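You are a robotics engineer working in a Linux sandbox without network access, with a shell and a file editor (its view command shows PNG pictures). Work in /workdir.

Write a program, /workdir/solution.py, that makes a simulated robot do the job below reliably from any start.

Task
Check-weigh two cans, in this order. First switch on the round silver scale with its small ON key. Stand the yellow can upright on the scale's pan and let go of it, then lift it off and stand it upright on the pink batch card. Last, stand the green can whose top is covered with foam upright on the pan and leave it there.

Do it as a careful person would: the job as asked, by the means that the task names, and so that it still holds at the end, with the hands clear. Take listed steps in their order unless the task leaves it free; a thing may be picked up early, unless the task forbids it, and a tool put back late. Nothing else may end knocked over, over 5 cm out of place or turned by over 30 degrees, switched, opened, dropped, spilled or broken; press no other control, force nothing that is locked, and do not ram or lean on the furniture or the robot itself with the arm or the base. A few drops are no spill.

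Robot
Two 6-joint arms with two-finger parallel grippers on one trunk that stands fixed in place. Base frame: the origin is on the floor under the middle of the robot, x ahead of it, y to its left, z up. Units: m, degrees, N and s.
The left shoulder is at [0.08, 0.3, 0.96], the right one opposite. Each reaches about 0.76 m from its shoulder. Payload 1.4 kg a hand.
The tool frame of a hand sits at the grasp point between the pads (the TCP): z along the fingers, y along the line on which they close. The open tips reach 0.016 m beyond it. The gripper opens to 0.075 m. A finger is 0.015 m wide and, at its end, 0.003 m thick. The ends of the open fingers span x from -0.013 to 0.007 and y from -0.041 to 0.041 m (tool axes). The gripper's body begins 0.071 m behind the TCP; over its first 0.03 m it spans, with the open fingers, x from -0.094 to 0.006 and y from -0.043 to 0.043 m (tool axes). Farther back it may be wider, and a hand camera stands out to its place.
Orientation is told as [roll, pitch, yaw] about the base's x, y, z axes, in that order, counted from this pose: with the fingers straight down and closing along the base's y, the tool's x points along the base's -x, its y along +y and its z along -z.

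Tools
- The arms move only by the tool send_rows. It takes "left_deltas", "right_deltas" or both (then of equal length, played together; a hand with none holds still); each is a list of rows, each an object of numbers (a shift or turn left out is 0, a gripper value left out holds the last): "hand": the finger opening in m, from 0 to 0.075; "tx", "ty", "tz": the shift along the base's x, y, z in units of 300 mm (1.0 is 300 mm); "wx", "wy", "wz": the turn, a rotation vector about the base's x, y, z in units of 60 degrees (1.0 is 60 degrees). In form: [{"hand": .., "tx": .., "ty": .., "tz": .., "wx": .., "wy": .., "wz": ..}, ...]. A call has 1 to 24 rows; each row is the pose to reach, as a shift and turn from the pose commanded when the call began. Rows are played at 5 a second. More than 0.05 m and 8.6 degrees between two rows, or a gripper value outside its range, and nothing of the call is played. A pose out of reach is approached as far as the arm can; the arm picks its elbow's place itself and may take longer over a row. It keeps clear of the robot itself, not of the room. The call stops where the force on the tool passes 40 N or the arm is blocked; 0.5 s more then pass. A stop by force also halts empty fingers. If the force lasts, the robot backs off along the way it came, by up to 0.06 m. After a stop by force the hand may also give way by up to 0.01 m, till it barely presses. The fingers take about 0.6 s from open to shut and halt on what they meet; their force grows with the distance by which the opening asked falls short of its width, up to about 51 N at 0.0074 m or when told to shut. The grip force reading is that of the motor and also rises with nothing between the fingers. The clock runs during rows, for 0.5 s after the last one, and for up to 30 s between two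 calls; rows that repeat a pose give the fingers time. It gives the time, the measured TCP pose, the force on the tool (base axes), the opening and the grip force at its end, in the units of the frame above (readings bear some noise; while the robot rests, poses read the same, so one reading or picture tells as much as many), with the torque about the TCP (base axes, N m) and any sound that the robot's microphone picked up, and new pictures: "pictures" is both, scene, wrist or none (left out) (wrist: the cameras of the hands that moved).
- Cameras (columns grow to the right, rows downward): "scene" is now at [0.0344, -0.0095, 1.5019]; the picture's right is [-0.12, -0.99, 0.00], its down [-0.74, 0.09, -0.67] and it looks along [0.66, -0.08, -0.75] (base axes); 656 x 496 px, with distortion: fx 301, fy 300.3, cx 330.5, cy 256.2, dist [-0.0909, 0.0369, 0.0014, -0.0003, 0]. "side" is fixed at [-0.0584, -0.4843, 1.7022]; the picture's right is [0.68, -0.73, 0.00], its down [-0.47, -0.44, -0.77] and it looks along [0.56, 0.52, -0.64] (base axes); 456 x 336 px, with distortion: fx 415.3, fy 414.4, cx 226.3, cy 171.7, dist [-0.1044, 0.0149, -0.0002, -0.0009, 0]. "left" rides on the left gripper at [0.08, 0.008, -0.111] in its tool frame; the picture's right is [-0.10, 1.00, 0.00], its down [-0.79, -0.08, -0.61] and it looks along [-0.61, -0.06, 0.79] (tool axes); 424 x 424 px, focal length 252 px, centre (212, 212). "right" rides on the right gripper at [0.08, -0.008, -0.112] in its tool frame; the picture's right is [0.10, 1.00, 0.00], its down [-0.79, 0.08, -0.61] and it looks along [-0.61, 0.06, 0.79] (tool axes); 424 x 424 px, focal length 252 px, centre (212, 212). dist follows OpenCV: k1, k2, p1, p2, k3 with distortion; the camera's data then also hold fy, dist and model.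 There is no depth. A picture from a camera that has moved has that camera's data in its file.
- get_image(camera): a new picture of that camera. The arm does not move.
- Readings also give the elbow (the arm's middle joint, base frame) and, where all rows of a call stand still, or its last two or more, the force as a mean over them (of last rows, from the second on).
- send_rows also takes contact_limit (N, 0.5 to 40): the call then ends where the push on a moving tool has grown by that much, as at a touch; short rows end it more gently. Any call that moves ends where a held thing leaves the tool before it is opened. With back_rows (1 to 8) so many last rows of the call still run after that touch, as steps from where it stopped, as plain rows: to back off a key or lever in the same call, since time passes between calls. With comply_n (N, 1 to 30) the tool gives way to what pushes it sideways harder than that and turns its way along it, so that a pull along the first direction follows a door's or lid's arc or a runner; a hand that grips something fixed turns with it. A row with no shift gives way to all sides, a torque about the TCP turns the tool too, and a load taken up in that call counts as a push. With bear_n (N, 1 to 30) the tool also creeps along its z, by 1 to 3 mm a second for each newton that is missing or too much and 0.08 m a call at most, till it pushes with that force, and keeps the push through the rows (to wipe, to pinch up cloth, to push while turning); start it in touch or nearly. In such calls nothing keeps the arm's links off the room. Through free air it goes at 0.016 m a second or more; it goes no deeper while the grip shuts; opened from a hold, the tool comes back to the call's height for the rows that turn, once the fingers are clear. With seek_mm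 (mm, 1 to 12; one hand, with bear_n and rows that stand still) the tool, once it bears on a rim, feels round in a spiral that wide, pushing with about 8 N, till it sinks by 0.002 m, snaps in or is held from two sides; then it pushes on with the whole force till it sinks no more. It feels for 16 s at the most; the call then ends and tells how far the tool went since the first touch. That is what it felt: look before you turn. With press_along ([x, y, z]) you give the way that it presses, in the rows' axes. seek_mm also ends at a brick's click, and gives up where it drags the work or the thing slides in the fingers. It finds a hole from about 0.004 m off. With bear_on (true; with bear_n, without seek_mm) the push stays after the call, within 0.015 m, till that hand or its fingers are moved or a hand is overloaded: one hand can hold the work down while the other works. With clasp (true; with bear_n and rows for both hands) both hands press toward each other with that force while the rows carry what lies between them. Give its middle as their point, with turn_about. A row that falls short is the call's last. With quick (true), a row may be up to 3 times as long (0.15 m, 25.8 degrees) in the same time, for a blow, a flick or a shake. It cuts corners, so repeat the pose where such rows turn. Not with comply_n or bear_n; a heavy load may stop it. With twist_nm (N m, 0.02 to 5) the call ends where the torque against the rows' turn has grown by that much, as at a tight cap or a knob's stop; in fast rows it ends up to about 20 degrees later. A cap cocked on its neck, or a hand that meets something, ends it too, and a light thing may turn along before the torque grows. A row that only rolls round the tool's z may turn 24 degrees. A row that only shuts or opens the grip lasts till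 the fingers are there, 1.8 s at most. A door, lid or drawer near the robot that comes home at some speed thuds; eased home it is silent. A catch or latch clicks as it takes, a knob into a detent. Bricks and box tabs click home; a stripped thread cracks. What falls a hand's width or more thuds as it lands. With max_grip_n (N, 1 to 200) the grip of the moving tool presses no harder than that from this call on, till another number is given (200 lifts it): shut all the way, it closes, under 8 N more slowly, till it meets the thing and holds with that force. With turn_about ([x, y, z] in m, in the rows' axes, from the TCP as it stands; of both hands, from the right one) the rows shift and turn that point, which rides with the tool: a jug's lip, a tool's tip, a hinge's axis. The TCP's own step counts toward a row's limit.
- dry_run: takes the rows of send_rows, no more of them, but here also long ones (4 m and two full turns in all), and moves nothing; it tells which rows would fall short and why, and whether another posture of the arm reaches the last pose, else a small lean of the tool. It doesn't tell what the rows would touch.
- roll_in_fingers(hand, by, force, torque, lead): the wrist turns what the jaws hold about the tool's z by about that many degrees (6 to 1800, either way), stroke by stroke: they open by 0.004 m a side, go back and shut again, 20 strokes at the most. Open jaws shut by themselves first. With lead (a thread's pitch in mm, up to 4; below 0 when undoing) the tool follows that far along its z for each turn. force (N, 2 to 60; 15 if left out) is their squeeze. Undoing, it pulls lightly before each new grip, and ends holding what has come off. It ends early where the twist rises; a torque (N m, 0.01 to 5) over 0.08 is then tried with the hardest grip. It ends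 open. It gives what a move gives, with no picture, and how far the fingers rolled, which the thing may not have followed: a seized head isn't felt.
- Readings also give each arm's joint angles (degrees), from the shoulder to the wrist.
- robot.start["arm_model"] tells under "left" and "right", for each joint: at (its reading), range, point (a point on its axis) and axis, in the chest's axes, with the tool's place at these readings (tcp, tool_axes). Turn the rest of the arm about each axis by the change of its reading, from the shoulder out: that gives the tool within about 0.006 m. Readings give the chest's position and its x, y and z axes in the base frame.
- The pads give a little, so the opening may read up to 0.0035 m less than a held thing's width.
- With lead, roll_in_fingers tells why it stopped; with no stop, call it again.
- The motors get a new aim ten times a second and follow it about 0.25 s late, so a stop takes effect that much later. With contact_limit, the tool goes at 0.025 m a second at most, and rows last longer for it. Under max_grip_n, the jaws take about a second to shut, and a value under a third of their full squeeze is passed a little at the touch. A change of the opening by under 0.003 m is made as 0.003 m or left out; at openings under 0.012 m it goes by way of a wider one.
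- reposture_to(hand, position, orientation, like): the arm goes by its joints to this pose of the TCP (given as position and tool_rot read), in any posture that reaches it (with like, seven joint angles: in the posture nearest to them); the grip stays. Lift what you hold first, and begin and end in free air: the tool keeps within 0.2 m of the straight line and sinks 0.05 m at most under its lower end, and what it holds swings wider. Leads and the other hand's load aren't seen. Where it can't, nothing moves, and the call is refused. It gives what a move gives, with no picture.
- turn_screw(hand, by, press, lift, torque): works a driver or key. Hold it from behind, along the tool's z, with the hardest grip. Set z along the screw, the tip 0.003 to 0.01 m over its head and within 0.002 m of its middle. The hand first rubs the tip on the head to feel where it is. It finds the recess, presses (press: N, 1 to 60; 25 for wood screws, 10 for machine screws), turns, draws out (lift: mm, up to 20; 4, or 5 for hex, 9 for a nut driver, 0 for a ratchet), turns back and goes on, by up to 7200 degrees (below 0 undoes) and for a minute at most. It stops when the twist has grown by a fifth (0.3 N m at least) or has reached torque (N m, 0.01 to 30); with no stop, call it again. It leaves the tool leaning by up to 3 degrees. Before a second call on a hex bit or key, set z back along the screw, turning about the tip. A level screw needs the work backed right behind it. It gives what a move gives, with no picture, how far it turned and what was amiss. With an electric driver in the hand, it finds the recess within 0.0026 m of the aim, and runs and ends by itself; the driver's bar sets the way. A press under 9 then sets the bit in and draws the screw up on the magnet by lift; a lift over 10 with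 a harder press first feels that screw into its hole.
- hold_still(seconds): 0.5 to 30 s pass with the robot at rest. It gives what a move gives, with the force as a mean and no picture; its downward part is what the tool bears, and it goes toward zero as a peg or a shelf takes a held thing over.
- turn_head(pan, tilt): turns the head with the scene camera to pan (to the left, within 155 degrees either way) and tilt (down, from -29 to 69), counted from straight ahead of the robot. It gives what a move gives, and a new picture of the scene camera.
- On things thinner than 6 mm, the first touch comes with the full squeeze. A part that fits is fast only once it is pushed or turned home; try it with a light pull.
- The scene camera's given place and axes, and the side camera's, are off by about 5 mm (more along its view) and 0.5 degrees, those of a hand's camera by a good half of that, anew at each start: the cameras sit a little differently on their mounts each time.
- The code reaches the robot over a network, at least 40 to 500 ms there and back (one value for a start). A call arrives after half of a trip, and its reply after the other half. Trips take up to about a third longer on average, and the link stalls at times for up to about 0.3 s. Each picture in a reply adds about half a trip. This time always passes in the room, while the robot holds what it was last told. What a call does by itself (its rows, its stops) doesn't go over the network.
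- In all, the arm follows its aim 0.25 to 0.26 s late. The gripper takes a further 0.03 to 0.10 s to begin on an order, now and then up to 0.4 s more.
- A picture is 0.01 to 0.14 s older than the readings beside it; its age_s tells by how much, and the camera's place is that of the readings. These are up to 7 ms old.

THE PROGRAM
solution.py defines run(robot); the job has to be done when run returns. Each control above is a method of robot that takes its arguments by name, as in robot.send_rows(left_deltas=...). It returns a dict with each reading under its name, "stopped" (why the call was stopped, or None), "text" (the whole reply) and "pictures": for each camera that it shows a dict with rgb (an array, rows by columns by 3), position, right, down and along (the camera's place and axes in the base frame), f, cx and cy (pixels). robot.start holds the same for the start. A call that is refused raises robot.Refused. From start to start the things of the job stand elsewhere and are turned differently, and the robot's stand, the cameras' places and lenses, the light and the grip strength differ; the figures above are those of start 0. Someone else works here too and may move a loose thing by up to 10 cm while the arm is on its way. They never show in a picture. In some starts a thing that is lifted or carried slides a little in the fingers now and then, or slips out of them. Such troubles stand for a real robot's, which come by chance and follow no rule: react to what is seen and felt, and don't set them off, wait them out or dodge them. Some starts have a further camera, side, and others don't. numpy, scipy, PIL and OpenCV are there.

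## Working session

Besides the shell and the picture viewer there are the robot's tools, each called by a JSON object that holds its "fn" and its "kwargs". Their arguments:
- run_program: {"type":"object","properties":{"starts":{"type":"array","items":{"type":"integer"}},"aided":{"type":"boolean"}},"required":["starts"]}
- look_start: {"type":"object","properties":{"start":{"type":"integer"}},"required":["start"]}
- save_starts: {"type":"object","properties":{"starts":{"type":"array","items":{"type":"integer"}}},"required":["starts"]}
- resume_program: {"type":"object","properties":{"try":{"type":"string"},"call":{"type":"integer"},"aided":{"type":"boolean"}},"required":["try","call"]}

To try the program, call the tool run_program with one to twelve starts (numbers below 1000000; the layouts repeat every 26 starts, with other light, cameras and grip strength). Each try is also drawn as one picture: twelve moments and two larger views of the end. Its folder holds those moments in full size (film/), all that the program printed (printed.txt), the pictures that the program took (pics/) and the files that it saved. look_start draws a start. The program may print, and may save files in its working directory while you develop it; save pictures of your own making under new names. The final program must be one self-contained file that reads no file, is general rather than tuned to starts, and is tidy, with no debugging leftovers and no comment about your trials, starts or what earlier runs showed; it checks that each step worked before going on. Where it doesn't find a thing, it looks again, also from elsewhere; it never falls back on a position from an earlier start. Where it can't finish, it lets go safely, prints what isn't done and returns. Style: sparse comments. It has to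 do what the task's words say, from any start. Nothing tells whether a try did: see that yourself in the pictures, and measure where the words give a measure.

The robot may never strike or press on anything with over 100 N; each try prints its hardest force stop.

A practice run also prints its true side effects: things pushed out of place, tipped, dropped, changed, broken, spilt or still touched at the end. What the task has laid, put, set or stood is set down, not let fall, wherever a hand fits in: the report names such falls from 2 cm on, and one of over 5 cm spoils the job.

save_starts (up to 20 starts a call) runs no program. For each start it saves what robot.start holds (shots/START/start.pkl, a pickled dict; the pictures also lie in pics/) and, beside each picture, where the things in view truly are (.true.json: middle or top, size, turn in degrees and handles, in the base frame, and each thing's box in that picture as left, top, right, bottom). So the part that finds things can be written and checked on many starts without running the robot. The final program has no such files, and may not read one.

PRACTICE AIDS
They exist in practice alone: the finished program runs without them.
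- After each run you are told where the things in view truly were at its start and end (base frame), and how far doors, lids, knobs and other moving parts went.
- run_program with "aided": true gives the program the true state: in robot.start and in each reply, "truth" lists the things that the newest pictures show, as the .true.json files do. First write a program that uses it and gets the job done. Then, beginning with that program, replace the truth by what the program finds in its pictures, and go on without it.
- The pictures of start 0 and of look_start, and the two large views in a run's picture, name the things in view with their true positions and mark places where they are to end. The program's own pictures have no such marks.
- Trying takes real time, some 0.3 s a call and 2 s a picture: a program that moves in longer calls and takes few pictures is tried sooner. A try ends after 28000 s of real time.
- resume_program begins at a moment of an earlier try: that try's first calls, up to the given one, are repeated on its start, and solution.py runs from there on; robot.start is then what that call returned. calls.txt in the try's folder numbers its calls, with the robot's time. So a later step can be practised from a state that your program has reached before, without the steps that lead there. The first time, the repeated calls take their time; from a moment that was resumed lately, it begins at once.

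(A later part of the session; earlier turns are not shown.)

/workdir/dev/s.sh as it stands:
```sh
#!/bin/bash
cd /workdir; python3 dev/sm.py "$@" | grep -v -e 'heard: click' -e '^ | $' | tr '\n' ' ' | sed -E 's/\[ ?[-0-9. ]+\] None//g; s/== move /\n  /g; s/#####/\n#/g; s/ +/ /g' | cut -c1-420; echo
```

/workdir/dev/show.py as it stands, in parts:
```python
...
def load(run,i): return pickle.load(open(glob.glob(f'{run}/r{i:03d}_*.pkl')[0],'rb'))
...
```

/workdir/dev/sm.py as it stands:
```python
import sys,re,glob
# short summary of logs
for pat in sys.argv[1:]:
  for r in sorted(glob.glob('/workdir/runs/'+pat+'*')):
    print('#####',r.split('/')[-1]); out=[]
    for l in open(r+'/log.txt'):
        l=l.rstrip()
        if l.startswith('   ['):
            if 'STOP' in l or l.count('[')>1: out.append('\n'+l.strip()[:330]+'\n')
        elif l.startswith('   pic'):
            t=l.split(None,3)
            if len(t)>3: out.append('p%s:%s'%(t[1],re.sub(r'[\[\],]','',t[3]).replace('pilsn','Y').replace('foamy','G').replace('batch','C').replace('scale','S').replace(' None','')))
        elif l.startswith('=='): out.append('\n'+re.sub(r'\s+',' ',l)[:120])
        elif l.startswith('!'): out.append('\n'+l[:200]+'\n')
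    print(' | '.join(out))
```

```bash
cd /workdir && dev/s.sh 020; grep -n "== move green" -A60 runs/020_start25/log.txt | cut -c1-260 | head -90
```

```text
# 020_start16 p0:Y 518 111 978 0; S 652 -113 934; C 666 98 901 0; G 623 216 978 0 | ! pressed 1 0.1112 0.929 
 yellow pan left 0.0187 | p13:Y 655 -98 1012 0 | ! miss 0.57 True 
 yellow card left 0.0201 | p20:Y 669 105 981 0 | ! miss 0.5 True 
 green pan left 0.0187 | p27:G 623 215 979 0 | p28:G 659 -100 1012 0 | ! miss 0.49 True 
# 020_start2 p0:Y 504 125 978 0; S 652 -63 934; C 645 165 901 0; G 486 336 978 0 | ! pressed 0 None 0.5621 ! pressed 1 None 0.5196 
 yellow pan left 0.0261 | p15:Y 504 125 979 0 | [87l24] 502 114 1154 -21 94 0 | res 144 -173 -66 -20 -10 0 | F 0 0 1 w0.0 STOP ['stopped in row 6 (left hand): the held thing left the tool; the commanded pose is now the measured one'] | p16:Y 509 124 978 0 | ! miss 8.0 False 
 yellow pan left 0.0261 | p20:Y 508 123 979 1 | p21:Y 658 -52 1012 0 | ! miss 0.54 True 
 yellow card left 0.0282 | p28:Y 649 165 981 0 | ! miss 0.61 True 
 green pan left 0.0261 | p34:G 486 335 979 0 | p35:G 659 -52 1012 0 | ! miss 0.48 True 
# 020_start21 p0:Y 578 166 978 0; S 652 -113 934; C 697 60 901 0; G 585 269 978 0 | ! pressed 1 0.1026 0.7637 
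 yellow pan right 0.0208 | p11:Y 579 166 978 0 | p12:Y 578 167 979 1 | p13:Y 644 -111 1012 0 | ! miss 0.15 True 
 yellow card left 0.0208 | p19:Y 644 -110 1012 0 | p20:Y 695 60 981 0 | ! miss 0.18 True 
 green pan left 0.0187 | p26:G 585 270 979 0 | p27:G 647 -113 1012 0 | ! miss 0.08 True 
# 020_start23 p0:Y 531 50 978 0; S 652 -163 934; C 697 10 901 0; G 626 228 978 0 | ! pressed 1 0.2328 0.9226 
 yellow pan right 0.022 | p12:Y 531 50 979 0 | p13:Y 646 -162 1012 0 | ! miss 0.14 True 
 yellow card right 0.0212 | p19:Y 646 -163 1012 0 | p20:Y 692 18 981 0 | ! miss 0.64 True 
 green pan left [ 0.6265 0.2358 1.022 -6.4639 65. 0. ] [0.5821 0.1057 0.9 ] 0.022 | p26:G 626 228 979 0 | p27:G 581 108 978 0 | ! miss 9.62 False 
 green pan right 0.022 | p32:G 581 109 979 0 | p33:G 643 -160 1012 0 | ! miss 0.31 True 
# 020_start24 p0:Y 487 85 978 0; S 552 -213 934; C 599 60 901 0; G 389 218 978 0 | ! pressed 1 0.1874 0.9225 
 yellow pan right 0.0288 | p11:Y 490 85 978 0 | p12:Y 490 87 979 1 | p13:Y 549 -205 1012 0 | ! miss 0.13 True 
 yellow card right 0.0288 | p19:Y 549 -205 1012 1 | p20:Y 612 69 981 0 | ! miss 1.13 True 
 yellow card left 0.0289 | p27:Y 599 64 981 0 | ! miss 0.29 True 
 green pan right 0.0288 | p33:G 388 219 979 1 | p34:G 553 -212 1012 0 | ! miss 0.02 True 
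# 020_start25 p0:Y 641 173 978 0; S 652 -113 934; C 697 60 901 0; G 513 315 978 0 | ! pressed 1 0.1263 0.9232 
 yellow pan left 0.0185 | p12:Y 641 172 979 0 | [94l24] 651 172 1119 -7 99 -3 | res 10 -290 -55 -33 -9 1 | F 2 -2 -1 w0.0 STOP ['stopped in row 5 (left hand): the held thing left the tool; the commanded pose is now the measured one'] | p13:Y 639 174 978 0 | ! miss 9.79 False 
 yellow pan left 0.0185 | p17:Y 640 173 979 1 | p18:Y 660 -109 1012 0 | ! miss 0.17 True 
 yellow card right 0.0208 | p25:Y 691 60 981 0 | ! miss 0.06 True 
 green pan left 0.0185 | p32:G 513 315 979 0 | [250l24] 527 303 1116 1 99 -2 | res 130 -417 -56 -40 -8 0 | F 0 -1 0 w0.0 STOP ['stopped in row 5 (left hand): the held thing left the tool; the commanded pose is now the measured one'] | p33:G 594 249 933 90 | ! scale moved [ 0.6457 -0.1175 -46.2267] [ 0.6576 -0.1152 -51.4366] 

160:== move green pan left [ 0.5144  0.3167  1.022   2.1064 90.      0.    ] None 0.0185
161-left travel [ 0.429  0.314  1.042  2.106 90.     0.   ] least 0.043 2
162-   [230l14] 429 316 1045 3 90 0 | res 0 -3 -3 -1 0 0 | F 0 1 2 w75.1  
163-   pic 29 left 
164-can [0.5208 0.3068 0.9112] [-0.0238  0.0364  0.9991] 0.69 aim [0.5179 0.3112 1.0331]
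165-   [233l6] 462 307 1026 2 89 -1 | res 4 -1 4 0 1 0 | F -3 1 0 w75.1  
166-   [234l2] 467 308 1034 2 90 -1 | res 2 0 2 0 0 0 | F -2 0 -1 w75.1  
167-   pic 30 left 
168-can [0.5164 0.3083 0.9091] [-0.0065  0.048   0.9988] 0.65 aim [0.5156 0.3141 1.031 ]
169-   [237l5] 490 314 1030 2 90 -2 | res 3 0 4 0 1 0 | F -4 -2 0 w75.1  
170-   pic 31 left 
171-can [0.5152 0.3099 0.9076] [0.007  0.0478 0.9988] 0.59 aim [0.5161 0.3157 1.0295]
172-   [240l5] 516 315 1030 2 90 -2 | res 3 0 4 0 0 0 | F -3 0 -1 w75.1  
173-   [242l4] 516 315 1030 2 90 -2 | res 3 1 3 0 0 0 | F -4 -1 -1 w65.0  
174-   pic 32 scene foamy [513, 315, 979] 0
175-  see yellow [0.6983 0.0596 0.9   ] 0.7
176-  card [0.6957 0.0601 1.2834] 0.2911
177-  scale [  0.658   -0.115  -50.9383] 0.6728
178-carry [[0.516, 0.315, 1.07, 2.104], [0.527, 0.272, 1.068, -2.273], [0.595, 0.067, 1.065, -20.869], [0.6, -0.01, 1.106, -27.86], [0.656, -0.115, 1.104, -39.794]] 0.0212
179-   stroke [2 2 2 6 3 4 2 3] [ 57.  46.  46. 218.  88. 115.  41.  78.]
180-   [250l24] 527 303 1116 1 99 -2 | res 130 -417 -56 -40 -8 0 | F 0 -1 0 w0.0 STOP ['stopped in row 5 (left hand): the held thing left the tool; the commanded pose is now the measured one']
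181-   [254l14] 452 302 1160 0 99 -2 | res -1 0 -4 0 -1 0 | F 3 0 2 w0.0  
182-left travel [ 0.24  0.46  1.15 35.   50.    0.  ] least 0.084 2
183-   [258l16] 240 459 1150 35 50 0 | res 0 1 0 0 0 0 | F 0 -2 -3 w0.0  
184-   [260l3] 240 459 1150 35 50 0 | res 0 1 0 0 0 0 | F 1 -1 -2 w74.8  
185-   pic 33 scene foamy [594, 249, 933] 90
186-  see yellow [0.7032 0.0599 0.9   ] 0.71
187-  see green None 0.0
188-  card [0.6957 0.0601 1.2834] 0.29
189-  scale [  0.6522  -0.1178 -48.1617] 0.6661
190-   pic 34 scene 
191-  see yellow [0.7032 0.06   0.9   ] 0.71
192-  see green None 0.0
193-  card [0.6957 0.0601 1.2834] 0.2918
194-  scale [  0.6522  -0.1182 -47.8825] 0.6855
195-   pic 35 scene 
196-  see yellow [0.704  0.0597 0.9   ] 0.72
197-  see green None 0.0
198-  card [0.6957 0.0601 1.2834] 0.2832
199-  scale [  0.656   -0.1178 -48.7958] 0.6973
200-   pic 36 scene 
201-  see yellow [0.7    0.0596 0.9   ] 0.71
202-  see green None 0.0
203-  card [0.6957 0.0601 1.2834] 0.2788
204-  scale [  0.6502  -0.1175 -47.7978] 0.7612
205-   pic 37 scene 
206-  see yellow [0.7026 0.0602 0.9   ] 0.71
207-  see green None 0.0
208-  card [0.6957 0.0601 1.2834] 0.288
209-  scale [  0.6493  -0.1208 -45.9645] 0.7165
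210-   pic 38 scene 
211-  see yellow [0.7067 0.0603 0.9   ] 0.71
212-  see green None 0.0
213-  card [0.6957 0.0601 1.2834] 0.3067
214-  scale [  0.6571  -0.1179 -49.0571] 0.6717
215-   pic 39 scene 
216-  see yellow [0.6972 0.0585 0.9   ] 0.74
217-  see green None 0.0
218-  card [0.6957 0.0601 1.2834] 0.2954
219-  scale [  0.6509  -0.1235 -45.8873] 0.7147
220-   pic 40 scene 
```

View /workdir/runs/020_start25/film.png

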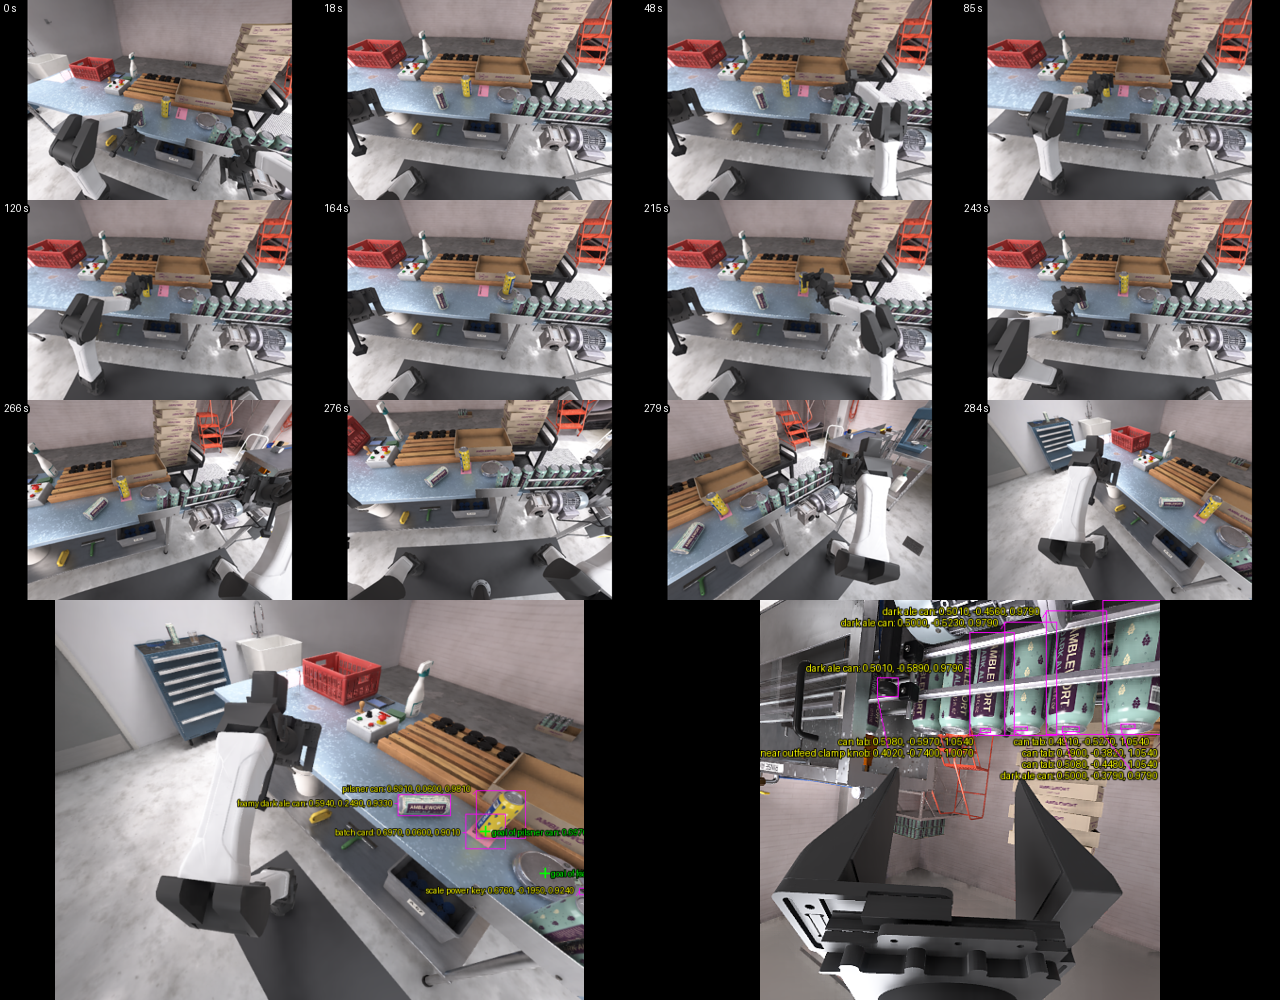

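```bash
cd /workdir && for f in runs/*/log.txt; do grep -H -B9 -A6 "left the tool" $f | grep -E "w6[0-9]\.|left the tool|stroke|pic .*(pils|foam)|carry" | cut -c6-230 | sed -E 's/the held thing.*//; s/log.txt//' ; done; grep -c "^carry" runs/01[5-9]*/log.txt runs/02*/log.txt | awk -F: '{s+=$2; n++} END {print s, n}'
```

```text
017_start8/-   [163r4] 472 211 1042 50 70 3 | res -1 2 -6 0 -1 0 | F -3 -6 0 w65.0  
017_start8/-   pic 30 right foamy [478, 205, 979] 0
017_start8/-carry [[0.472, 0.211, 1.072, 50.369], [0.477, 0.104, 1.066, 27.214], [0.499, 0.002, 1.068, 0.406], [0.514, -0.09, 1.097, -21.268], [0.55, -0.201, 1.106, -44.667]] 0.0311
017_start8/-   stroke [2 1 5 5 4 4 1 2] [ 61.  25. 145. 159. 129. 137.  31.  37.]
017_start8/:   [172r24] 477 162 1118 39 79 4 | res 74 -363 -45 -83 -9 -2 | F 0 0 -1 w0.0 STOP ['stopped in row 6 (right hand): 
017_start8/:! Stopped('stopped in row 6 (right hand): 
017_start8/-   pic 31 left foamy [480, 165, 978] 0
018_start19/-   [77r4] 472 5 1027 94 65 -2 | res 1 1 -6 0 -1 1 | F -2 0 1 w63.1  
018_start19/-   pic 12 scene pilsn [470, -15, 979] 0
018_start19/-carry [[0.472, 0.005, 1.067, 93.512], [0.464, -0.008, 1.062, 70.52], [0.489, -0.049, 1.07, 33.827], [0.493, -0.107, 1.103, 0.278], [0.571, -0.228, 1.101, -40.145]] 0.031
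018_start19/-   stroke [1 1 4 5 5 6 1 1] [ 36.  38. 142. 225. 206. 244.  42.  40.]
018_start19/:   [82r24] 475 10 1082 92 68 -5 | res 95 -239 -25 -132 -2 3 | F -10 -3 -6 w0.0 STOP ['stopped in row 3 (right hand): 
018_start19/-   pic 13 scene pilsn [462, -9, 978] 0
018_start19/-   [174r4] 574 -216 1057 -36 65 -3 | res 2 -1 1 0 0 1 | F -4 -2 0 w64.2  
018_start19/-   pic 25 scene pilsn [565, -209, 1012] 1
018_start19/-carry [[0.574, -0.216, 1.097, -36.315], [0.571, -0.152, 1.1, -18.513], [0.58, -0.08, 1.097, -0.16], [0.581, -0.038, 1.063, 21.386], [0.589, 0.037, 1.065, 42.363]] 0.0314
018_start19/-   stroke [2 2 4 4 4 4 2 2] [ 39.  37. 109. 112. 133. 128.  36.  60.]
018_start19/:   [178r24] 581 -216 1116 -35 69 2 | res 8 253 -95 78 -4 -5 | F 1 0 0 w0.0 STOP ['stopped in row 4 (right hand): 
018_start19/-   pic 26 scene pilsn [566, -209, 1012] 0
020_start2/-   [80l4] 495 117 1058 -21 85 0 | res 2 -1 2 0 0 0 | F -2 2 0 w64.1  
020_start2/-   pic 15 scene pilsn [504, 125, 979] 0
020_start2/-carry [[0.495, 0.117, 1.098, -21.1], [0.547, 0.061, 1.099, -25.12], [0.583, 0.03, 1.133, -35.819], [0.609, -0.015, 1.133, -37.528], [0.646, -0.059, 1.132, -41.635]] 0.028
020_start2/-   stroke [3 2 4 3 3 3 2 4] [57. 46. 82. 64. 51. 55. 43. 74.]
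020_start2/:   [87l24] 502 114 1154 -21 94 0 | res 144 -173 -66 -20 -10 0 | F 0 0 1 w0.0 STOP ['stopped in row 6 (left hand): 
020_start2/-   pic 16 scene pilsn [509, 124, 978] 0
020_start25/-   [87l4] 649 172 1034 -7 90 -2 | res 2 0 -5 0 -1 0 | F -5 1 1 w64.4  
020_start25/-   pic 12 scene pilsn [641, 172, 979] 0
020_start25/-carry [[0.649, 0.172, 1.074, -7.3], [0.64, 0.057, 1.068, -29.324], [0.626, 0.012, 1.105, -30.821], [0.633, -0.074, 1.11, -34.586], [0.66, -0.118, 1.108, -39.794]] 0.0147
020_start25/-   stroke [3 2 5 3 4 2 2 3] [ 62.  49. 131.  71.  94.  50.  49.  80.]
020_start25/:   [94l24] 651 172 1119 -7 99 -3 | res 10 -290 -55 -33 -9 1 | F 2 -2 -1 w0.0 STOP ['stopped in row 5 (left hand): 
020_start25/-   pic 13 scene pilsn [639, 174, 978] 0
020_start25/-   [242l4] 516 315 1030 2 90 -2 | res 3 1 3 0 0 0 | F -4 -1 -1 w65.0  
020_start25/-   pic 32 scene foamy [513, 315, 979] 0
020_start25/-carry [[0.516, 0.315, 1.07, 2.104], [0.527, 0.272, 1.068, -2.273], [0.595, 0.067, 1.065, -20.869], [0.6, -0.01, 1.106, -27.86], [0.656, -0.115, 1.104, -39.794]] 0.0212
020_start25/-   stroke [2 2 2 6 3 4 2 3] [ 57.  46.  46. 218.  88. 115.  41.  78.]
020_start25/:   [250l24] 527 303 1116 1 99 -2 | res 130 -417 -56 -40 -8 0 | F 0 -1 0 w0.0 STOP ['stopped in row 5 (left hand): 
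020_start25/-   pic 33 scene foamy [594, 249, 933] 90
77 24
```

```bash
cd /workdir
python3 - <<'E'
import pickle,cv2,numpy as np
d=pickle.load(open('runs/020_start25/r033_scene.pkl','rb'))
im=d['pictures']['scene']['rgb']
for t in d['truth']:
    if 'foamy' in t['name']: print(t)
c=im[170:300,150:420]
cv2.imwrite('dev/t.png',cv2.resize(c[...,::-1],None,fx=4,fy=4,interpolation=cv2.INTER_CUBIC))
E
```

```text
{'name': 'foamy dark ale can', 'centre': [0.594, 0.249, 0.933], 'size': [0.066, 0.066, 0.157], 'yaw': -130.0, 'tilt': 90, 'foot_top_z': [0.891, 0.976]}
```

View /workdir/dev/t.png

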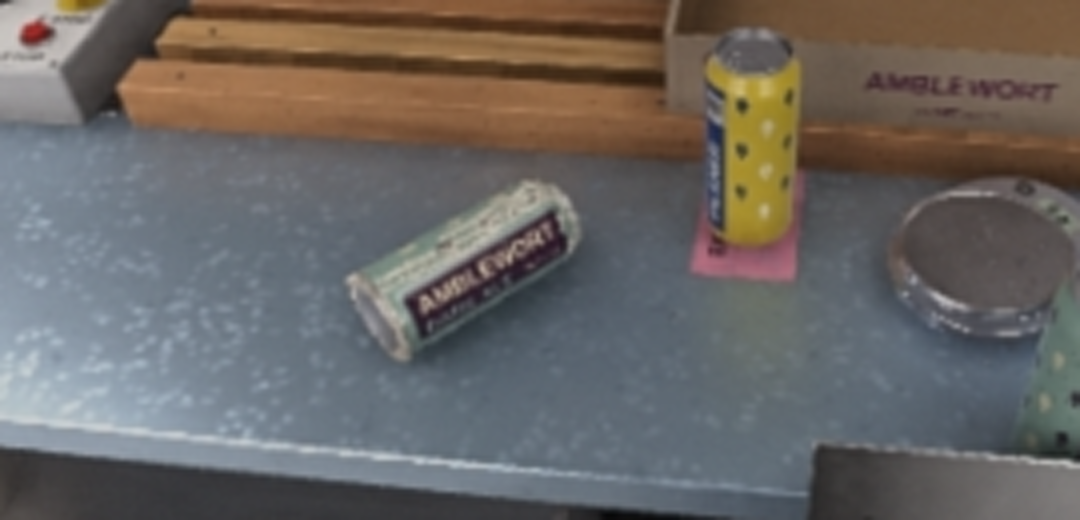

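{"fn": "run_program", "kwargs": {"starts": [40,41,42,43,44,45]}}

```text
start 40: the program ran to its end; ended at 207 s after 93 calls; force stops 0; side effects: none; picture: runs/021_start40/film.png
truly, at the start (base frame, m): scale power key middle [0.576, -0.295, 0.924], slid to -0.0 (shut 0.0, open 0.002); pilsner can middle [0.402, 0.108, 0.978], turned 116.0 degrees; scale pan top [0.552, -0.213, 0.934], turned -90.0 degrees; batch card middle [0.597, -0.04, 0.901], turned 0.0 degrees; foamy dark ale can middle [0.571, 0.174, 0.978], turned -137.0 degrees; can tab middle [0.39, -0.482, 1.054], turned to -0.0 degrees (shut 0.0, open 85.0); can tab middle [0.39, -0.406, 1.054], turned to -0.0 degrees (shut 0.0, open 85.0); dark ale can middle [0.4, -0.479, 0.979], turned 26.0 degrees; dark ale can middle [0.398, -0.4, 0.978], turned 38.0 degrees; can tab middle [0.408, -0.548, 1.054], turned to -0.0 degrees (shut 0.0, open 85.0); can tab middle [0.378, -0.321, 1.054], turned to -0.0 degrees (shut 0.0, open 85.0); dark ale can middle [0.401, -0.556, 0.979], turned -74.0 degrees; dark ale can middle [0.386, -0.329, 0.978], turned 5.0 degrees; can tab middle [0.392, 0.103, 1.054], turned to -0.0 degrees (shut 0.0, open 85.0); dark ale can middle [0.4, -0.623, 0.979], turned 172.0 degrees; can tab middle [0.4, -0.267, 1.054], turned to -0.0 degrees (shut 0.0, open 85.0)
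truly, at the end (base frame, m): scale power key middle [0.576, -0.295, 0.924], slid to -0.0 (shut 0.0, open 0.002); pilsner can middle [0.604, -0.036, 0.981], turned 101.0 degrees; scale pan top [0.552, -0.213, 0.934], turned -90.0 degrees; batch card middle [0.597, -0.04, 0.901], turned 0.0 degrees; foamy dark ale can middle [0.557, -0.213, 1.012], turned 134.0 degrees; can tab middle [0.39, -0.482, 1.054], turned to -0.0 degrees (shut 0.0, open 85.0); can tab middle [0.39, -0.406, 1.054], turned to -0.0 degrees (shut 0.0, open 85.0); can tab middle [0.378, -0.321, 1.054], turned to -0.0 degrees (shut 0.0, open 85.0); can tab middle [0.408, -0.548, 1.054], turned to -0.0 degrees (shut 0.0, open 85.0); dark ale can middle [0.4, -0.479, 0.979], turned 26.0 degrees; dark ale can middle [0.398, -0.4, 0.978], turned 38.0 degrees; can tab middle [0.391, -0.627, 1.054], turned to -0.0 degrees (shut 0.0, open 85.0); dark ale can middle [0.401, -0.556, 0.979], turned -74.0 degrees; dark ale can middle [0.386, -0.329, 0.978], turned 5.0 degrees; can tab middle [0.4, -0.267, 1.054], turned to -0.0 degrees (shut 0.0, open 85.0); dark ale can middle [0.4, -0.623, 0.979], turned 172.0 degrees
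truly, parts that move: scale power key slides from 0 (shut) to 2 (open) mm: -0 at the start, -0 to -0 on the way, -0 at the end; can tab turns from 0 (shut) to 85 (open) degrees: -0 at the start, -0 to -0 on the way, -0 at the end; can tab turns from 0 (shut) to 85 (open) degrees: -0 at the start, -0 to -0 on the way, -0 at the end; can tab turns from 0 (shut) to 85 (open) degrees: -0 at the start, -0 to -0 on the way, -0 at the end; can tab turns from 0 (shut) to 85 (open) degrees: -0 at the start, -0 to -0 on the way, -0 at the end; can tab turns from 0 (shut) to 85 (open) degrees: -0 at the start, -0 to -0 on the way, -0 at the end; can tab turns from 0 (shut) to 85 (open) degrees: -0 at the start, -0 to -0 on the way, -0 at the end; can tab turns from 0 (shut) to 85 (open) degrees: -0 at the start, -0 to -0 on the way, -0 at the end
Done.

start 41: the program ran to its end; ended at 189 s after 82 calls; force stops 0; side effects: none; picture: runs/021_start41/film.png
truly, at the start (base frame, m): scale power key middle [0.576, -0.295, 0.924], slid to -0.0 (shut 0.0, open 0.002); pilsner can middle [0.477, 0.006, 0.978], turned 6.0 degrees; scale pan top [0.552, -0.213, 0.934], turned -90.0 degrees; batch card middle [0.597, -0.04, 0.901], turned 0.0 degrees; foamy dark ale can middle [0.586, 0.151, 0.978], turned -67.0 degrees; can tab middle [0.39, -0.482, 1.054], turned to -0.0 degrees (shut 0.0, open 85.0); can tab middle [0.39, -0.406, 1.054], turned to -0.0 degrees (shut 0.0, open 85.0); dark ale can middle [0.4, -0.479, 0.979], turned 26.0 degrees; dark ale can middle [0.398, -0.4, 0.978], turned 38.0 degrees; can tab middle [0.408, -0.548, 1.054], turned to -0.0 degrees (shut 0.0, open 85.0); dark ale can middle [0.401, -0.556, 0.979], turned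 -74.0 degrees; can tab middle [0.378, -0.321, 1.054], turned to -0.0 degrees (shut 0.0, open 85.0); dark ale can middle [0.386, -0.329, 0.978], turned 5.0 degrees; can tab middle [0.391, -0.627, 1.054], turned to -0.0 degrees (shut 0.0, open 85.0); dark ale can middle [0.4, -0.623, 0.979], turned 172.0 degrees; can tab middle [0.4, -0.267, 1.054], turned to -0.0 degrees (shut 0.0, open 85.0)
truly, at the end (base frame, m): scale power key middle [0.576, -0.295, 0.924], slid to -0.0 (shut 0.0, open 0.002); pilsner can middle [0.596, -0.042, 0.981], turned 5.0 degrees; scale pan top [0.552, -0.213, 0.934], turned -90.0 degrees; batch card middle [0.597, -0.04, 0.901], turned 0.0 degrees; foamy dark ale can middle [0.559, -0.211, 1.012], turned -166.0 degrees; can tab middle [0.39, -0.482, 1.054], turned to -0.0 degrees (shut 0.0, open 85.0); can tab middle [0.39, -0.406, 1.054], turned to -0.0 degrees (shut 0.0, open 85.0); can tab middle [0.408, -0.548, 1.054], turned to -0.0 degrees (shut 0.0, open 85.0); can tab middle [0.378, -0.321, 1.054], turned to -0.0 degrees (shut 0.0, open 85.0); dark ale can middle [0.4, -0.479, 0.979], turned 26.0 degrees; dark ale can middle [0.398, -0.4, 0.978], turned 38.0 degrees; can tab middle [0.391, -0.627, 1.054], turned to -0.0 degrees (shut 0.0, open 85.0); dark ale can middle [0.401, -0.556, 0.979], turned -74.0 degrees; dark ale can middle [0.386, -0.329, 0.978], turned 5.0 degrees; can tab middle [0.4, -0.267, 1.054], turned to -0.0 degrees (shut 0.0, open 85.0); dark ale can middle [0.4, -0.623, 0.979], turned 172.0 degrees
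truly, parts that move: scale power key slides from 0 (shut) to 2 (open) mm: -0 at the start, -0 to -0 on the way, -0 at the end; can tab turns from 0 (shut) to 85 (open) degrees: -0 at the start, -0 to -0 on the way, -0 at the end; can tab turns from 0 (shut) to 85 (open) degrees: -0 at the start, -0 to -0 on the way, -0 at the end; can tab turns from 0 (shut) to 85 (open) degrees: -0 at the start, -0 to -0 on the way, -0 at the end; can tab turns from 0 (shut) to 85 (open) degrees: -0 at the start, -0 to -0 on the way, -0 at the end; can tab turns from 0 (shut) to 85 (open) degrees: -0 at the start, -0 to -0 on the way, -0 at the end; can tab turns from 0 (shut) to 85 (open) degrees: -0 at the start, -0 to -0 on the way, -0 at the end; scale zero key slides from 0 (shut) to 2 (open) mm: -0 at the start, -0 to -0 on the way, -0 at the end
Done.

start 42: the program ran to its end; ended at 280 s after 122 calls; force stops 0; side effects: none; picture: runs/021_start42/film.png
truly, at the start (base frame, m): scale power key middle [0.676, -0.195, 0.924], slid to -0.0 (shut 0.0, open 0.002); pilsner can middle [0.518, 0.111, 0.978], turned -134.0 degrees; scale pan top [0.652, -0.113, 0.934], turned -90.0 degrees; batch card middle [0.666, 0.098, 0.901], turned -25.0 degrees; foamy dark ale can middle [0.623, 0.216, 0.978], turned 66.0 degrees; dark ale can middle [0.486, -0.229, 0.978], turned 5.0 degrees; dark ale can middle [0.498, -0.3, 0.978], turned 38.0 degrees; dark ale can middle [0.492, -0.159, 0.978], turned 125.0 degrees; can tab middle [0.478, -0.221, 1.054], turned to -0.0 degrees (shut 0.0, open 85.0); dark ale can middle [0.5, -0.379, 0.979], turned 26.0 degrees; can tab middle [0.49, -0.306, 1.054], turned to -0.0 degrees (shut 0.0, open 85.0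); can tab middle [0.5, -0.167, 1.054], turned to -0.0 degrees (shut 0.0, open 85.0); can tab middle [0.49, -0.382, 1.054], turned to -0.0 degrees (shut 0.0, open 85.0); can tab middle [0.526, 0.104, 1.054], turned to -0.0 degrees (shut 0.0, open 85.0); dark ale can middle [0.501, -0.456, 0.979], turned -74.0 degrees; can tab middle [0.508, -0.448, 1.054], turned to -0.0 degrees (shut 0.0, open 85.0)
truly, at the end (base frame, m): scale power key middle [0.676, -0.195, 0.924], slid to -0.0 (shut 0.0, open 0.002); pilsner can middle [0.663, 0.1, 0.981], turned -107.0 degrees; scale pan top [0.652, -0.113, 0.934], turned -90.0 degrees; batch card middle [0.666, 0.098, 0.901], turned -25.0 degrees; foamy dark ale can middle [0.659, -0.112, 1.012], turned 31.0 degrees; can tab middle [0.491, -0.527, 1.054], turned to -0.0 degrees (shut 0.0, open 85.0); can tab middle [0.49, -0.382, 1.054], turned to -0.0 degrees (shut 0.0, open 85.0); can tab middle [0.508, -0.448, 1.054], turned to -0.0 degrees (shut 0.0, open 85.0); can tab middle [0.49, -0.306, 1.054], turned to -0.0 degrees (shut 0.0, open 85.0); dark ale can middle [0.501, -0.456, 0.979], turned -74.0 degrees; can tab middle [0.508, -0.597, 1.054], turned to -0.0 degrees (shut 0.0, open 85.0); dark ale can middle [0.5, -0.523, 0.979], turned 172.0 degrees; dark ale can middle [0.5, -0.379, 0.979], turned 26.0 degrees; can tab middle [0.504, -0.645, 1.054], turned to -0.0 degrees (shut 0.0, open 85.0); dark ale can middle [0.501, -0.589, 0.979], turned -98.0 degrees; dark ale can middle [0.498, -0.3, 0.978], turned 38.0 degrees
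truly, parts that move: scale power key slides from 0 (shut) to 2 (open) mm: -0 at the start, -0 to -0 on the way, -0 at the end; can tab turns from 0 (shut) to 85 (open) degrees: -0 at the start, -0 to -0 on the way, -0 at the end; can tab turns from 0 (shut) to 85 (open) degrees: -0 at the start, -0 to -0 on the way, -0 at the end; can tab turns from 0 (shut) to 85 (open) degrees: -0 at the start, -0 to -0 on the way, -0 at the end; can tab turns from 0 (shut) to 85 (open) degrees: -0 at the start, -0 to -0 on the way, -0 at the end; can tab turns from 0 (shut) to 85 (open) degrees: -0 at the start, -0 to -0 on the way, -0 at the end; can tab turns from 0 (shut) to 85 (open) degrees: -0 at the start, -0 to -0 on the way, -0 at the end; can tab turns from 0 (shut) to 85 (open) degrees: -0 at the start, -0 to -0 on the way, -0 at the end
Done.

start 43: the program ran to its end; ended at 243 s after 101 calls; force stops 0; side effects: none; picture: runs/021_start43/film.png
truly, at the start (base frame, m): scale power key middle [0.576, -0.295, 0.924], slid to -0.0 (shut 0.0, open 0.002); pilsner can middle [0.385, 0.131, 0.978], turned -144.0 degrees; scale pan top [0.552, -0.213, 0.934], turned -90.0 degrees; batch card middle [0.592, 0.027, 0.901], turned 95.0 degrees; foamy dark ale can middle [0.419, 0.234, 0.978], turned -81.0 degrees; can tab middle [0.39, -0.482, 1.054], turned to -0.0 degrees (shut 0.0, open 85.0); can tab middle [0.39, -0.406, 1.054], turned to -0.0 degrees (shut 0.0, open 85.0); dark ale can middle [0.4, -0.479, 0.979], turned 26.0 degrees; dark ale can middle [0.398, -0.4, 0.978], turned 38.0 degrees; can tab middle [0.408, -0.548, 1.054], turned to -0.0 degrees (shut 0.0, open 85.0); dark ale can middle [0.401, -0.556, 0.979], turned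 -74.0 degrees; can tab middle [0.391, 0.122, 1.054], turned to -0.0 degrees (shut 0.0, open 85.0); can tab middle [0.378, -0.321, 1.054], turned to -0.0 degrees (shut 0.0, open 85.0); dark ale can middle [0.386, -0.329, 0.978], turned 5.0 degrees; can tab middle [0.391, -0.627, 1.054], turned to -0.0 degrees (shut 0.0, open 85.0); dark ale can middle [0.4, -0.623, 0.979], turned 172.0 degrees
truly, at the end (base frame, m): scale power key middle [0.576, -0.295, 0.924], slid to -0.0 (shut 0.0, open 0.002); pilsner can middle [0.597, 0.032, 0.981], turned -166.0 degrees; scale pan top [0.552, -0.213, 0.934], turned -90.0 degrees; batch card middle [0.592, 0.027, 0.901], turned 95.0 degrees; foamy dark ale can middle [0.549, -0.209, 1.012], turned -175.0 degrees; can tab middle [0.39, -0.482, 1.054], turned to -0.0 degrees (shut 0.0, open 85.0); can tab middle [0.39, -0.406, 1.054], turned to -0.0 degrees (shut 0.0, open 85.0); can tab middle [0.408, -0.548, 1.054], turned to -0.0 degrees (shut 0.0, open 85.0); can tab middle [0.378, -0.321, 1.054], turned to -0.0 degrees (shut 0.0, open 85.0); dark ale can middle [0.4, -0.479, 0.979], turned 26.0 degrees; dark ale can middle [0.398, -0.4, 0.978], turned 38.0 degrees; can tab middle [0.391, -0.627, 1.054], turned to -0.0 degrees (shut 0.0, open 85.0); dark ale can middle [0.401, -0.556, 0.979], turned -74.0 degrees; dark ale can middle [0.386, -0.329, 0.978], turned 5.0 degrees; can tab middle [0.4, -0.267, 1.054], turned to -0.0 degrees (shut 0.0, open 85.0); dark ale can middle [0.4, -0.623, 0.979], turned 172.0 degrees
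truly, parts that move: scale power key slides from 0 (shut) to 2 (open) mm: -0 at the start, -0 to -0 on the way, -0 at the end; can tab turns from 0 (shut) to 85 (open) degrees: -0 at the start, -0 to -0 on the way, -0 at the end; can tab turns from 0 (shut) to 85 (open) degrees: -0 at the start, -0 to -0 on the way, -0 at the end; can tab turns from 0 (shut) to 85 (open) degrees: -0 at the start, -0 to -0 on the way, -0 at the end; can tab turns from 0 (shut) to 85 (open) degrees: -0 at the start, -0 to -0 on the way, -0 at the end; can tab turns from 0 (shut) to 85 (open) degrees: -0 at the start, -0 to -0 on the way, -0 at the end; can tab turns from 0 (shut) to 85 (open) degrees: -0 at the start, -0 to -0 on the way, -0 at the end; can tab turns from 0 (shut) to 85 (open) degrees: -0 at the start, -0 to -0 on the way, -0 at the end
Done.

start 44: the program ran to its end; ended at 242 s after 94 calls; force stops 0; side effects: none; picture: runs/021_start44/film.png
truly, at the start (base frame, m): pilsner can middle [0.568, 0.13, 0.978], turned -173.0 degrees; scale pan top [0.652, -0.113, 0.934], turned -90.0 degrees; batch card middle [0.687, 0.08, 0.901], turned 92.0 degrees; foamy dark ale can middle [0.605, 0.326, 0.978], turned 159.0 degrees; dark ale can middle [0.486, -0.229, 0.978], turned 5.0 degrees; dark ale can middle [0.498, -0.3, 0.978], turned 38.0 degrees; dark ale can middle [0.492, -0.159, 0.978], turned 125.0 degrees; can tab middle [0.478, -0.221, 1.054], turned to -0.0 degrees (shut 0.0, open 85.0); dark ale can middle [0.5, -0.379, 0.979], turned 26.0 degrees; can tab middle [0.49, -0.306, 1.054], turned to -0.0 degrees (shut 0.0, open 85.0); can tab middle [0.5, -0.167, 1.054], turned to -0.0 degrees (shut 0.0, open 85.0); can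 tab middle [0.49, -0.382, 1.054], turned to -0.0 degrees (shut 0.0, open 85.0); can tab middle [0.569, 0.119, 1.054], turned to -0.0 degrees (shut 0.0, open 85.0); dark ale can middle [0.501, -0.456, 0.979], turned -74.0 degrees; can tab middle [0.508, -0.448, 1.054], turned to -0.0 degrees (shut 0.0, open 85.0); dark ale can middle [0.5, -0.523, 0.979], turned 172.0 degrees
truly, at the end (base frame, m): pilsner can middle [0.69, 0.091, 0.981], turned -100.0 degrees; scale pan top [0.652, -0.113, 0.934], turned -90.0 degrees; batch card middle [0.687, 0.08, 0.901], turned 92.0 degrees; foamy dark ale can middle [0.646, -0.099, 1.012], turned 109.0 degrees; can tab middle [0.491, -0.527, 1.054], turned to -0.0 degrees (shut 0.0, open 85.0); can tab middle [0.49, -0.382, 1.054], turned to -0.0 degrees (shut 0.0, open 85.0); can tab middle [0.508, -0.448, 1.054], turned to -0.0 degrees (shut 0.0, open 85.0); can tab middle [0.49, -0.306, 1.054], turned to -0.0 degrees (shut 0.0, open 85.0); dark ale can middle [0.501, -0.456, 0.979], turned -74.0 degrees; can tab middle [0.508, -0.597, 1.054], turned to -0.0 degrees (shut 0.0, open 85.0); dark ale can middle [0.5, -0.523, 0.979], turned 172.0 degrees; dark ale can middle [0.5, -0.379, 0.979], turned 26.0 degrees; can tab middle [0.504, -0.645, 1.054], turned to -0.0 degrees (shut 0.0, open 85.0); dark ale can middle [0.501, -0.589, 0.979], turned -98.0 degrees; dark ale can middle [0.498, -0.3, 0.978], turned 38.0 degrees; can tab middle [0.478, -0.221, 1.054], turned to -0.0 degrees (shut 0.0, open 85.0)
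truly, parts that move: can tab turns from 0 (shut) to 85 (open) degrees: -0 at the start, -0 to -0 on the way, -0 at the end; can tab turns from 0 (shut) to 85 (open) degrees: -0 at the start, -0 to -0 on the way, -0 at the end; can tab turns from 0 (shut) to 85 (open) degrees: -0 at the start, -0 to -0 on the way, -0 at the end; can tab turns from 0 (shut) to 85 (open) degrees: -0 at the start, -0 to -0 on the way, -0 at the end; can tab turns from 0 (shut) to 85 (open) degrees: -0 at the start, -0 to -0 on the way, -0 at the end; can tab turns from 0 (shut) to 85 (open) degrees: -0 at the start, -0 to -0 on the way, -0 at the end; can tab turns from 0 (shut) to 85 (open) degrees: -0 at the start, -0 to -0 on the way, -0 at the end; can tab turns from 0 (shut) to 85 (open) degrees: -0 at the start, -0 to -0 on the way, -0 at the end
Done.

start 45: the program ran to its end; ended at 219 s after 91 calls; force stops 0; side effects: none; picture: runs/021_start45/film.png
truly, at the start (base frame, m): scale power key middle [0.576, -0.295, 0.924], slid to -0.0 (shut 0.0, open 0.002); pilsner can middle [0.47, -0.015, 0.978], turned 79.0 degrees; scale pan top [0.552, -0.213, 0.934], turned -90.0 degrees; batch card middle [0.583, 0.035, 0.901], turned 74.0 degrees; foamy dark ale can middle [0.395, 0.09, 0.978], turned 84.0 degrees; can tab middle [0.39, -0.482, 1.054], turned to -0.0 degrees (shut 0.0, open 85.0); can tab middle [0.39, -0.406, 1.054], turned to -0.0 degrees (shut 0.0, open 85.0); dark ale can middle [0.4, -0.479, 0.979], turned 26.0 degrees; dark ale can middle [0.398, -0.4, 0.978], turned 38.0 degrees; can tab middle [0.408, -0.548, 1.054], turned to -0.0 degrees (shut 0.0, open 85.0); dark ale can middle [0.401, -0.556, 0.979], turned -74.0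 degrees; can tab middle [0.378, -0.321, 1.054], turned to -0.0 degrees (shut 0.0, open 85.0); dark ale can middle [0.386, -0.329, 0.978], turned 5.0 degrees; can tab middle [0.391, -0.627, 1.054], turned to -0.0 degrees (shut 0.0, open 85.0); dark ale can middle [0.4, -0.623, 0.979], turned 172.0 degrees; can tab middle [0.4, -0.267, 1.054], turned to -0.0 degrees (shut 0.0, open 85.0)
truly, at the end (base frame, m): scale power key middle [0.576, -0.295, 0.924], slid to -0.0 (shut 0.0, open 0.002); pilsner can middle [0.584, 0.031, 0.981], turned 33.0 degrees; scale pan top [0.552, -0.213, 0.934], turned -90.0 degrees; batch card middle [0.583, 0.035, 0.901], turned 73.0 degrees; foamy dark ale can middle [0.558, -0.211, 1.012], turned 7.0 degrees; can tab middle [0.39, -0.482, 1.054], turned to -0.0 degrees (shut 0.0, open 85.0); can tab middle [0.39, -0.406, 1.054], turned to -0.0 degrees (shut 0.0, open 85.0); can tab middle [0.408, -0.548, 1.054], turned to -0.0 degrees (shut 0.0, open 85.0); can tab middle [0.378, -0.321, 1.054], turned to -0.0 degrees (shut 0.0, open 85.0); dark ale can middle [0.4, -0.479, 0.979], turned 26.0 degrees; can tab middle [0.391, -0.627, 1.054], turned to -0.0 degrees (shut 0.0, open 85.0); dark ale can middle [0.398, -0.4, 0.978], turned 38.0 degrees; dark ale can middle [0.401, -0.556, 0.979], turned -74.0 degrees; dark ale can middle [0.386, -0.329, 0.978], turned 5.0 degrees; can tab middle [0.4, -0.267, 1.054], turned to -0.0 degrees (shut 0.0, open 85.0); dark ale can middle [0.4, -0.623, 0.979], turned 172.0 degrees
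truly, parts that move: scale power key slides from 0 (shut) to 2 (open) mm: -0 at the start, -0 to -0 on the way, -0 at the end; can tab turns from 0 (shut) to 85 (open) degrees: -0 at the start, -0 to -0 on the way, -0 at the end; can tab turns from 0 (shut) to 85 (open) degrees: -0 at the start, -0 to -0 on the way, -0 at the end; can tab turns from 0 (shut) to 85 (open) degrees: -0 at the start, -0 to -0 on the way, -0 at the end; can tab turns from 0 (shut) to 85 (open) degrees: -0 at the start, -0 to -0 on the way, -0 at the end; can tab turns from 0 (shut) to 85 (open) degrees: -0 at the start, -0 to -0 on the way, -0 at the end; can tab turns from 0 (shut) to 85 (open) degrees: -0 at the start, -0 to -0 on the way, -0 at the end; scale zero key slides from 0 (shut) to 2 (open) mm: -0 at the start, -0 to -0 on the way, -0 at the end
Done.
```

```bash
cd /workdir && cp solution.py dev/solution_v1.py && dev/s.sh 021; ls runs/021_start42 runs/021_start42/film | head -80 | tr '\n' ' '; python3 - <<'E'
import pickle,cv2,numpy as np,glob
ims=[]
for r in sorted(glob.glob('runs/021_start*')):
    f=sorted(glob.glob(r+'/r*_right.pkl')+glob.glob(r+'/r*_left.pkl'))[-1]
    d=pickle.load(open(f,'rb'))
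    ims.append(list(d['pictures'].values())[0]['rgb'])
cv2.imwrite('dev/t.png',np.vstack([np.hstack(ims[:3]),np.hstack(ims[3:])])[...,::-1])
E
```

```text
# 021_start40 ! pressed 1 0.323 0.9845 
 yellow pan right 0.0289 | ! miss 0.04 True 
 yellow card right 0.0289 | ! miss 0.29 True 
 green pan right 0.0276 | ! miss 0.15 True 
# 021_start41 ! pressed 1 0.3639 0.9793 
 yellow pan right 0.0287 | ! miss 0.18 True 
 yellow card right 0.0288 | ! miss 0.17 True 
 green pan right 0.0275 | ! miss 0.26 True 
# 021_start42 ! pressed 1 None 0.4485 
 yellow pan left 0.0182 | ! miss 0.74 True 
 yellow card left 0.0201 | ! miss 1.09 True 
 yellow card left 0.0192 | ! miss 0.38 True 
 green pan left 0.0182 | ! miss 0.77 True 
 green pan left 0.0182 | ! miss 0.08 True 
# 021_start43 ! pressed 1 0.1083 0.8947 
 yellow pan right 0.0291 | ! miss 0.09 True 
 yellow card right 0.0292 | ! miss 0.75 True 
 green pan right 0.0291 | [173r24] 428 246 1093 57 72 1 | res 125 -460 -33 -97 -7 0 | F 0 -1 1 w0.0 STOP ['stopped in row 3 (right hand): the held thing left the tool; the commanded pose is now the measured one'] ! miss 15.57 False 
 green pan right 0.0291 | ! miss 0.17 True 
# 021_start44 ! pressed 2 0.0049 0.8838 ! pressed 3 0.2223 0.9002 
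 yellow pan right 0.0232 | ! miss 0.24 True 
 yellow card left 0.0208 | ! miss 0.54 True 
 green pan left 0.0187 | ! miss 0.71 True 
# 021_start45 ! pressed 1 0.263 0.935 
 yellow pan right 0.0281 | ! miss 0.31 True 
 yellow card right 0.029 | ! miss 0.23 True 
 green pan right 0.0289 | ! miss 0.17 True 

runs/021_start42: calls.txt film film.png log.txt pics printed.txt r000_left.pkl r001_right.pkl r002_scene.pkl r003_scene.pkl r004_right.pkl r005_right.pkl r006_right.pkl r007_right.pkl r008_scene.pkl r009_left.pkl r010_left.pkl r011_left.pkl r012_scene.pkl r013_left.pkl r014_scene.pkl r015_scene.pkl r016_left.pkl r017_left.pkl r018_left.pkl r019_scene.pkl r020_left.pkl r021_scene.pkl r022_left.pkl r023_left.pkl r024_left.pkl r025_scene.pkl r026_left.pkl r027_scene.pkl r028_scene.pkl r029_left.pkl r030_left.pkl r031_left.pkl r032_scene.pkl r033_left.pkl r034_scene.pkl r035_left.pkl r036_left.pkl r037_left.pkl r038_scene.pkl r039_left.pkl r040_scene.pkl r041_scene.pkl r042_scene.pkl solution.py  runs/021_start42/film: 00_0s.png 01_12s.png 02_30s.png 03_53s.png 04_87s.png 05_101s.png 06_138s.png 07_164s.png 08_187s.png 09_238s.png 10_269s.png 11_280s.png 
```

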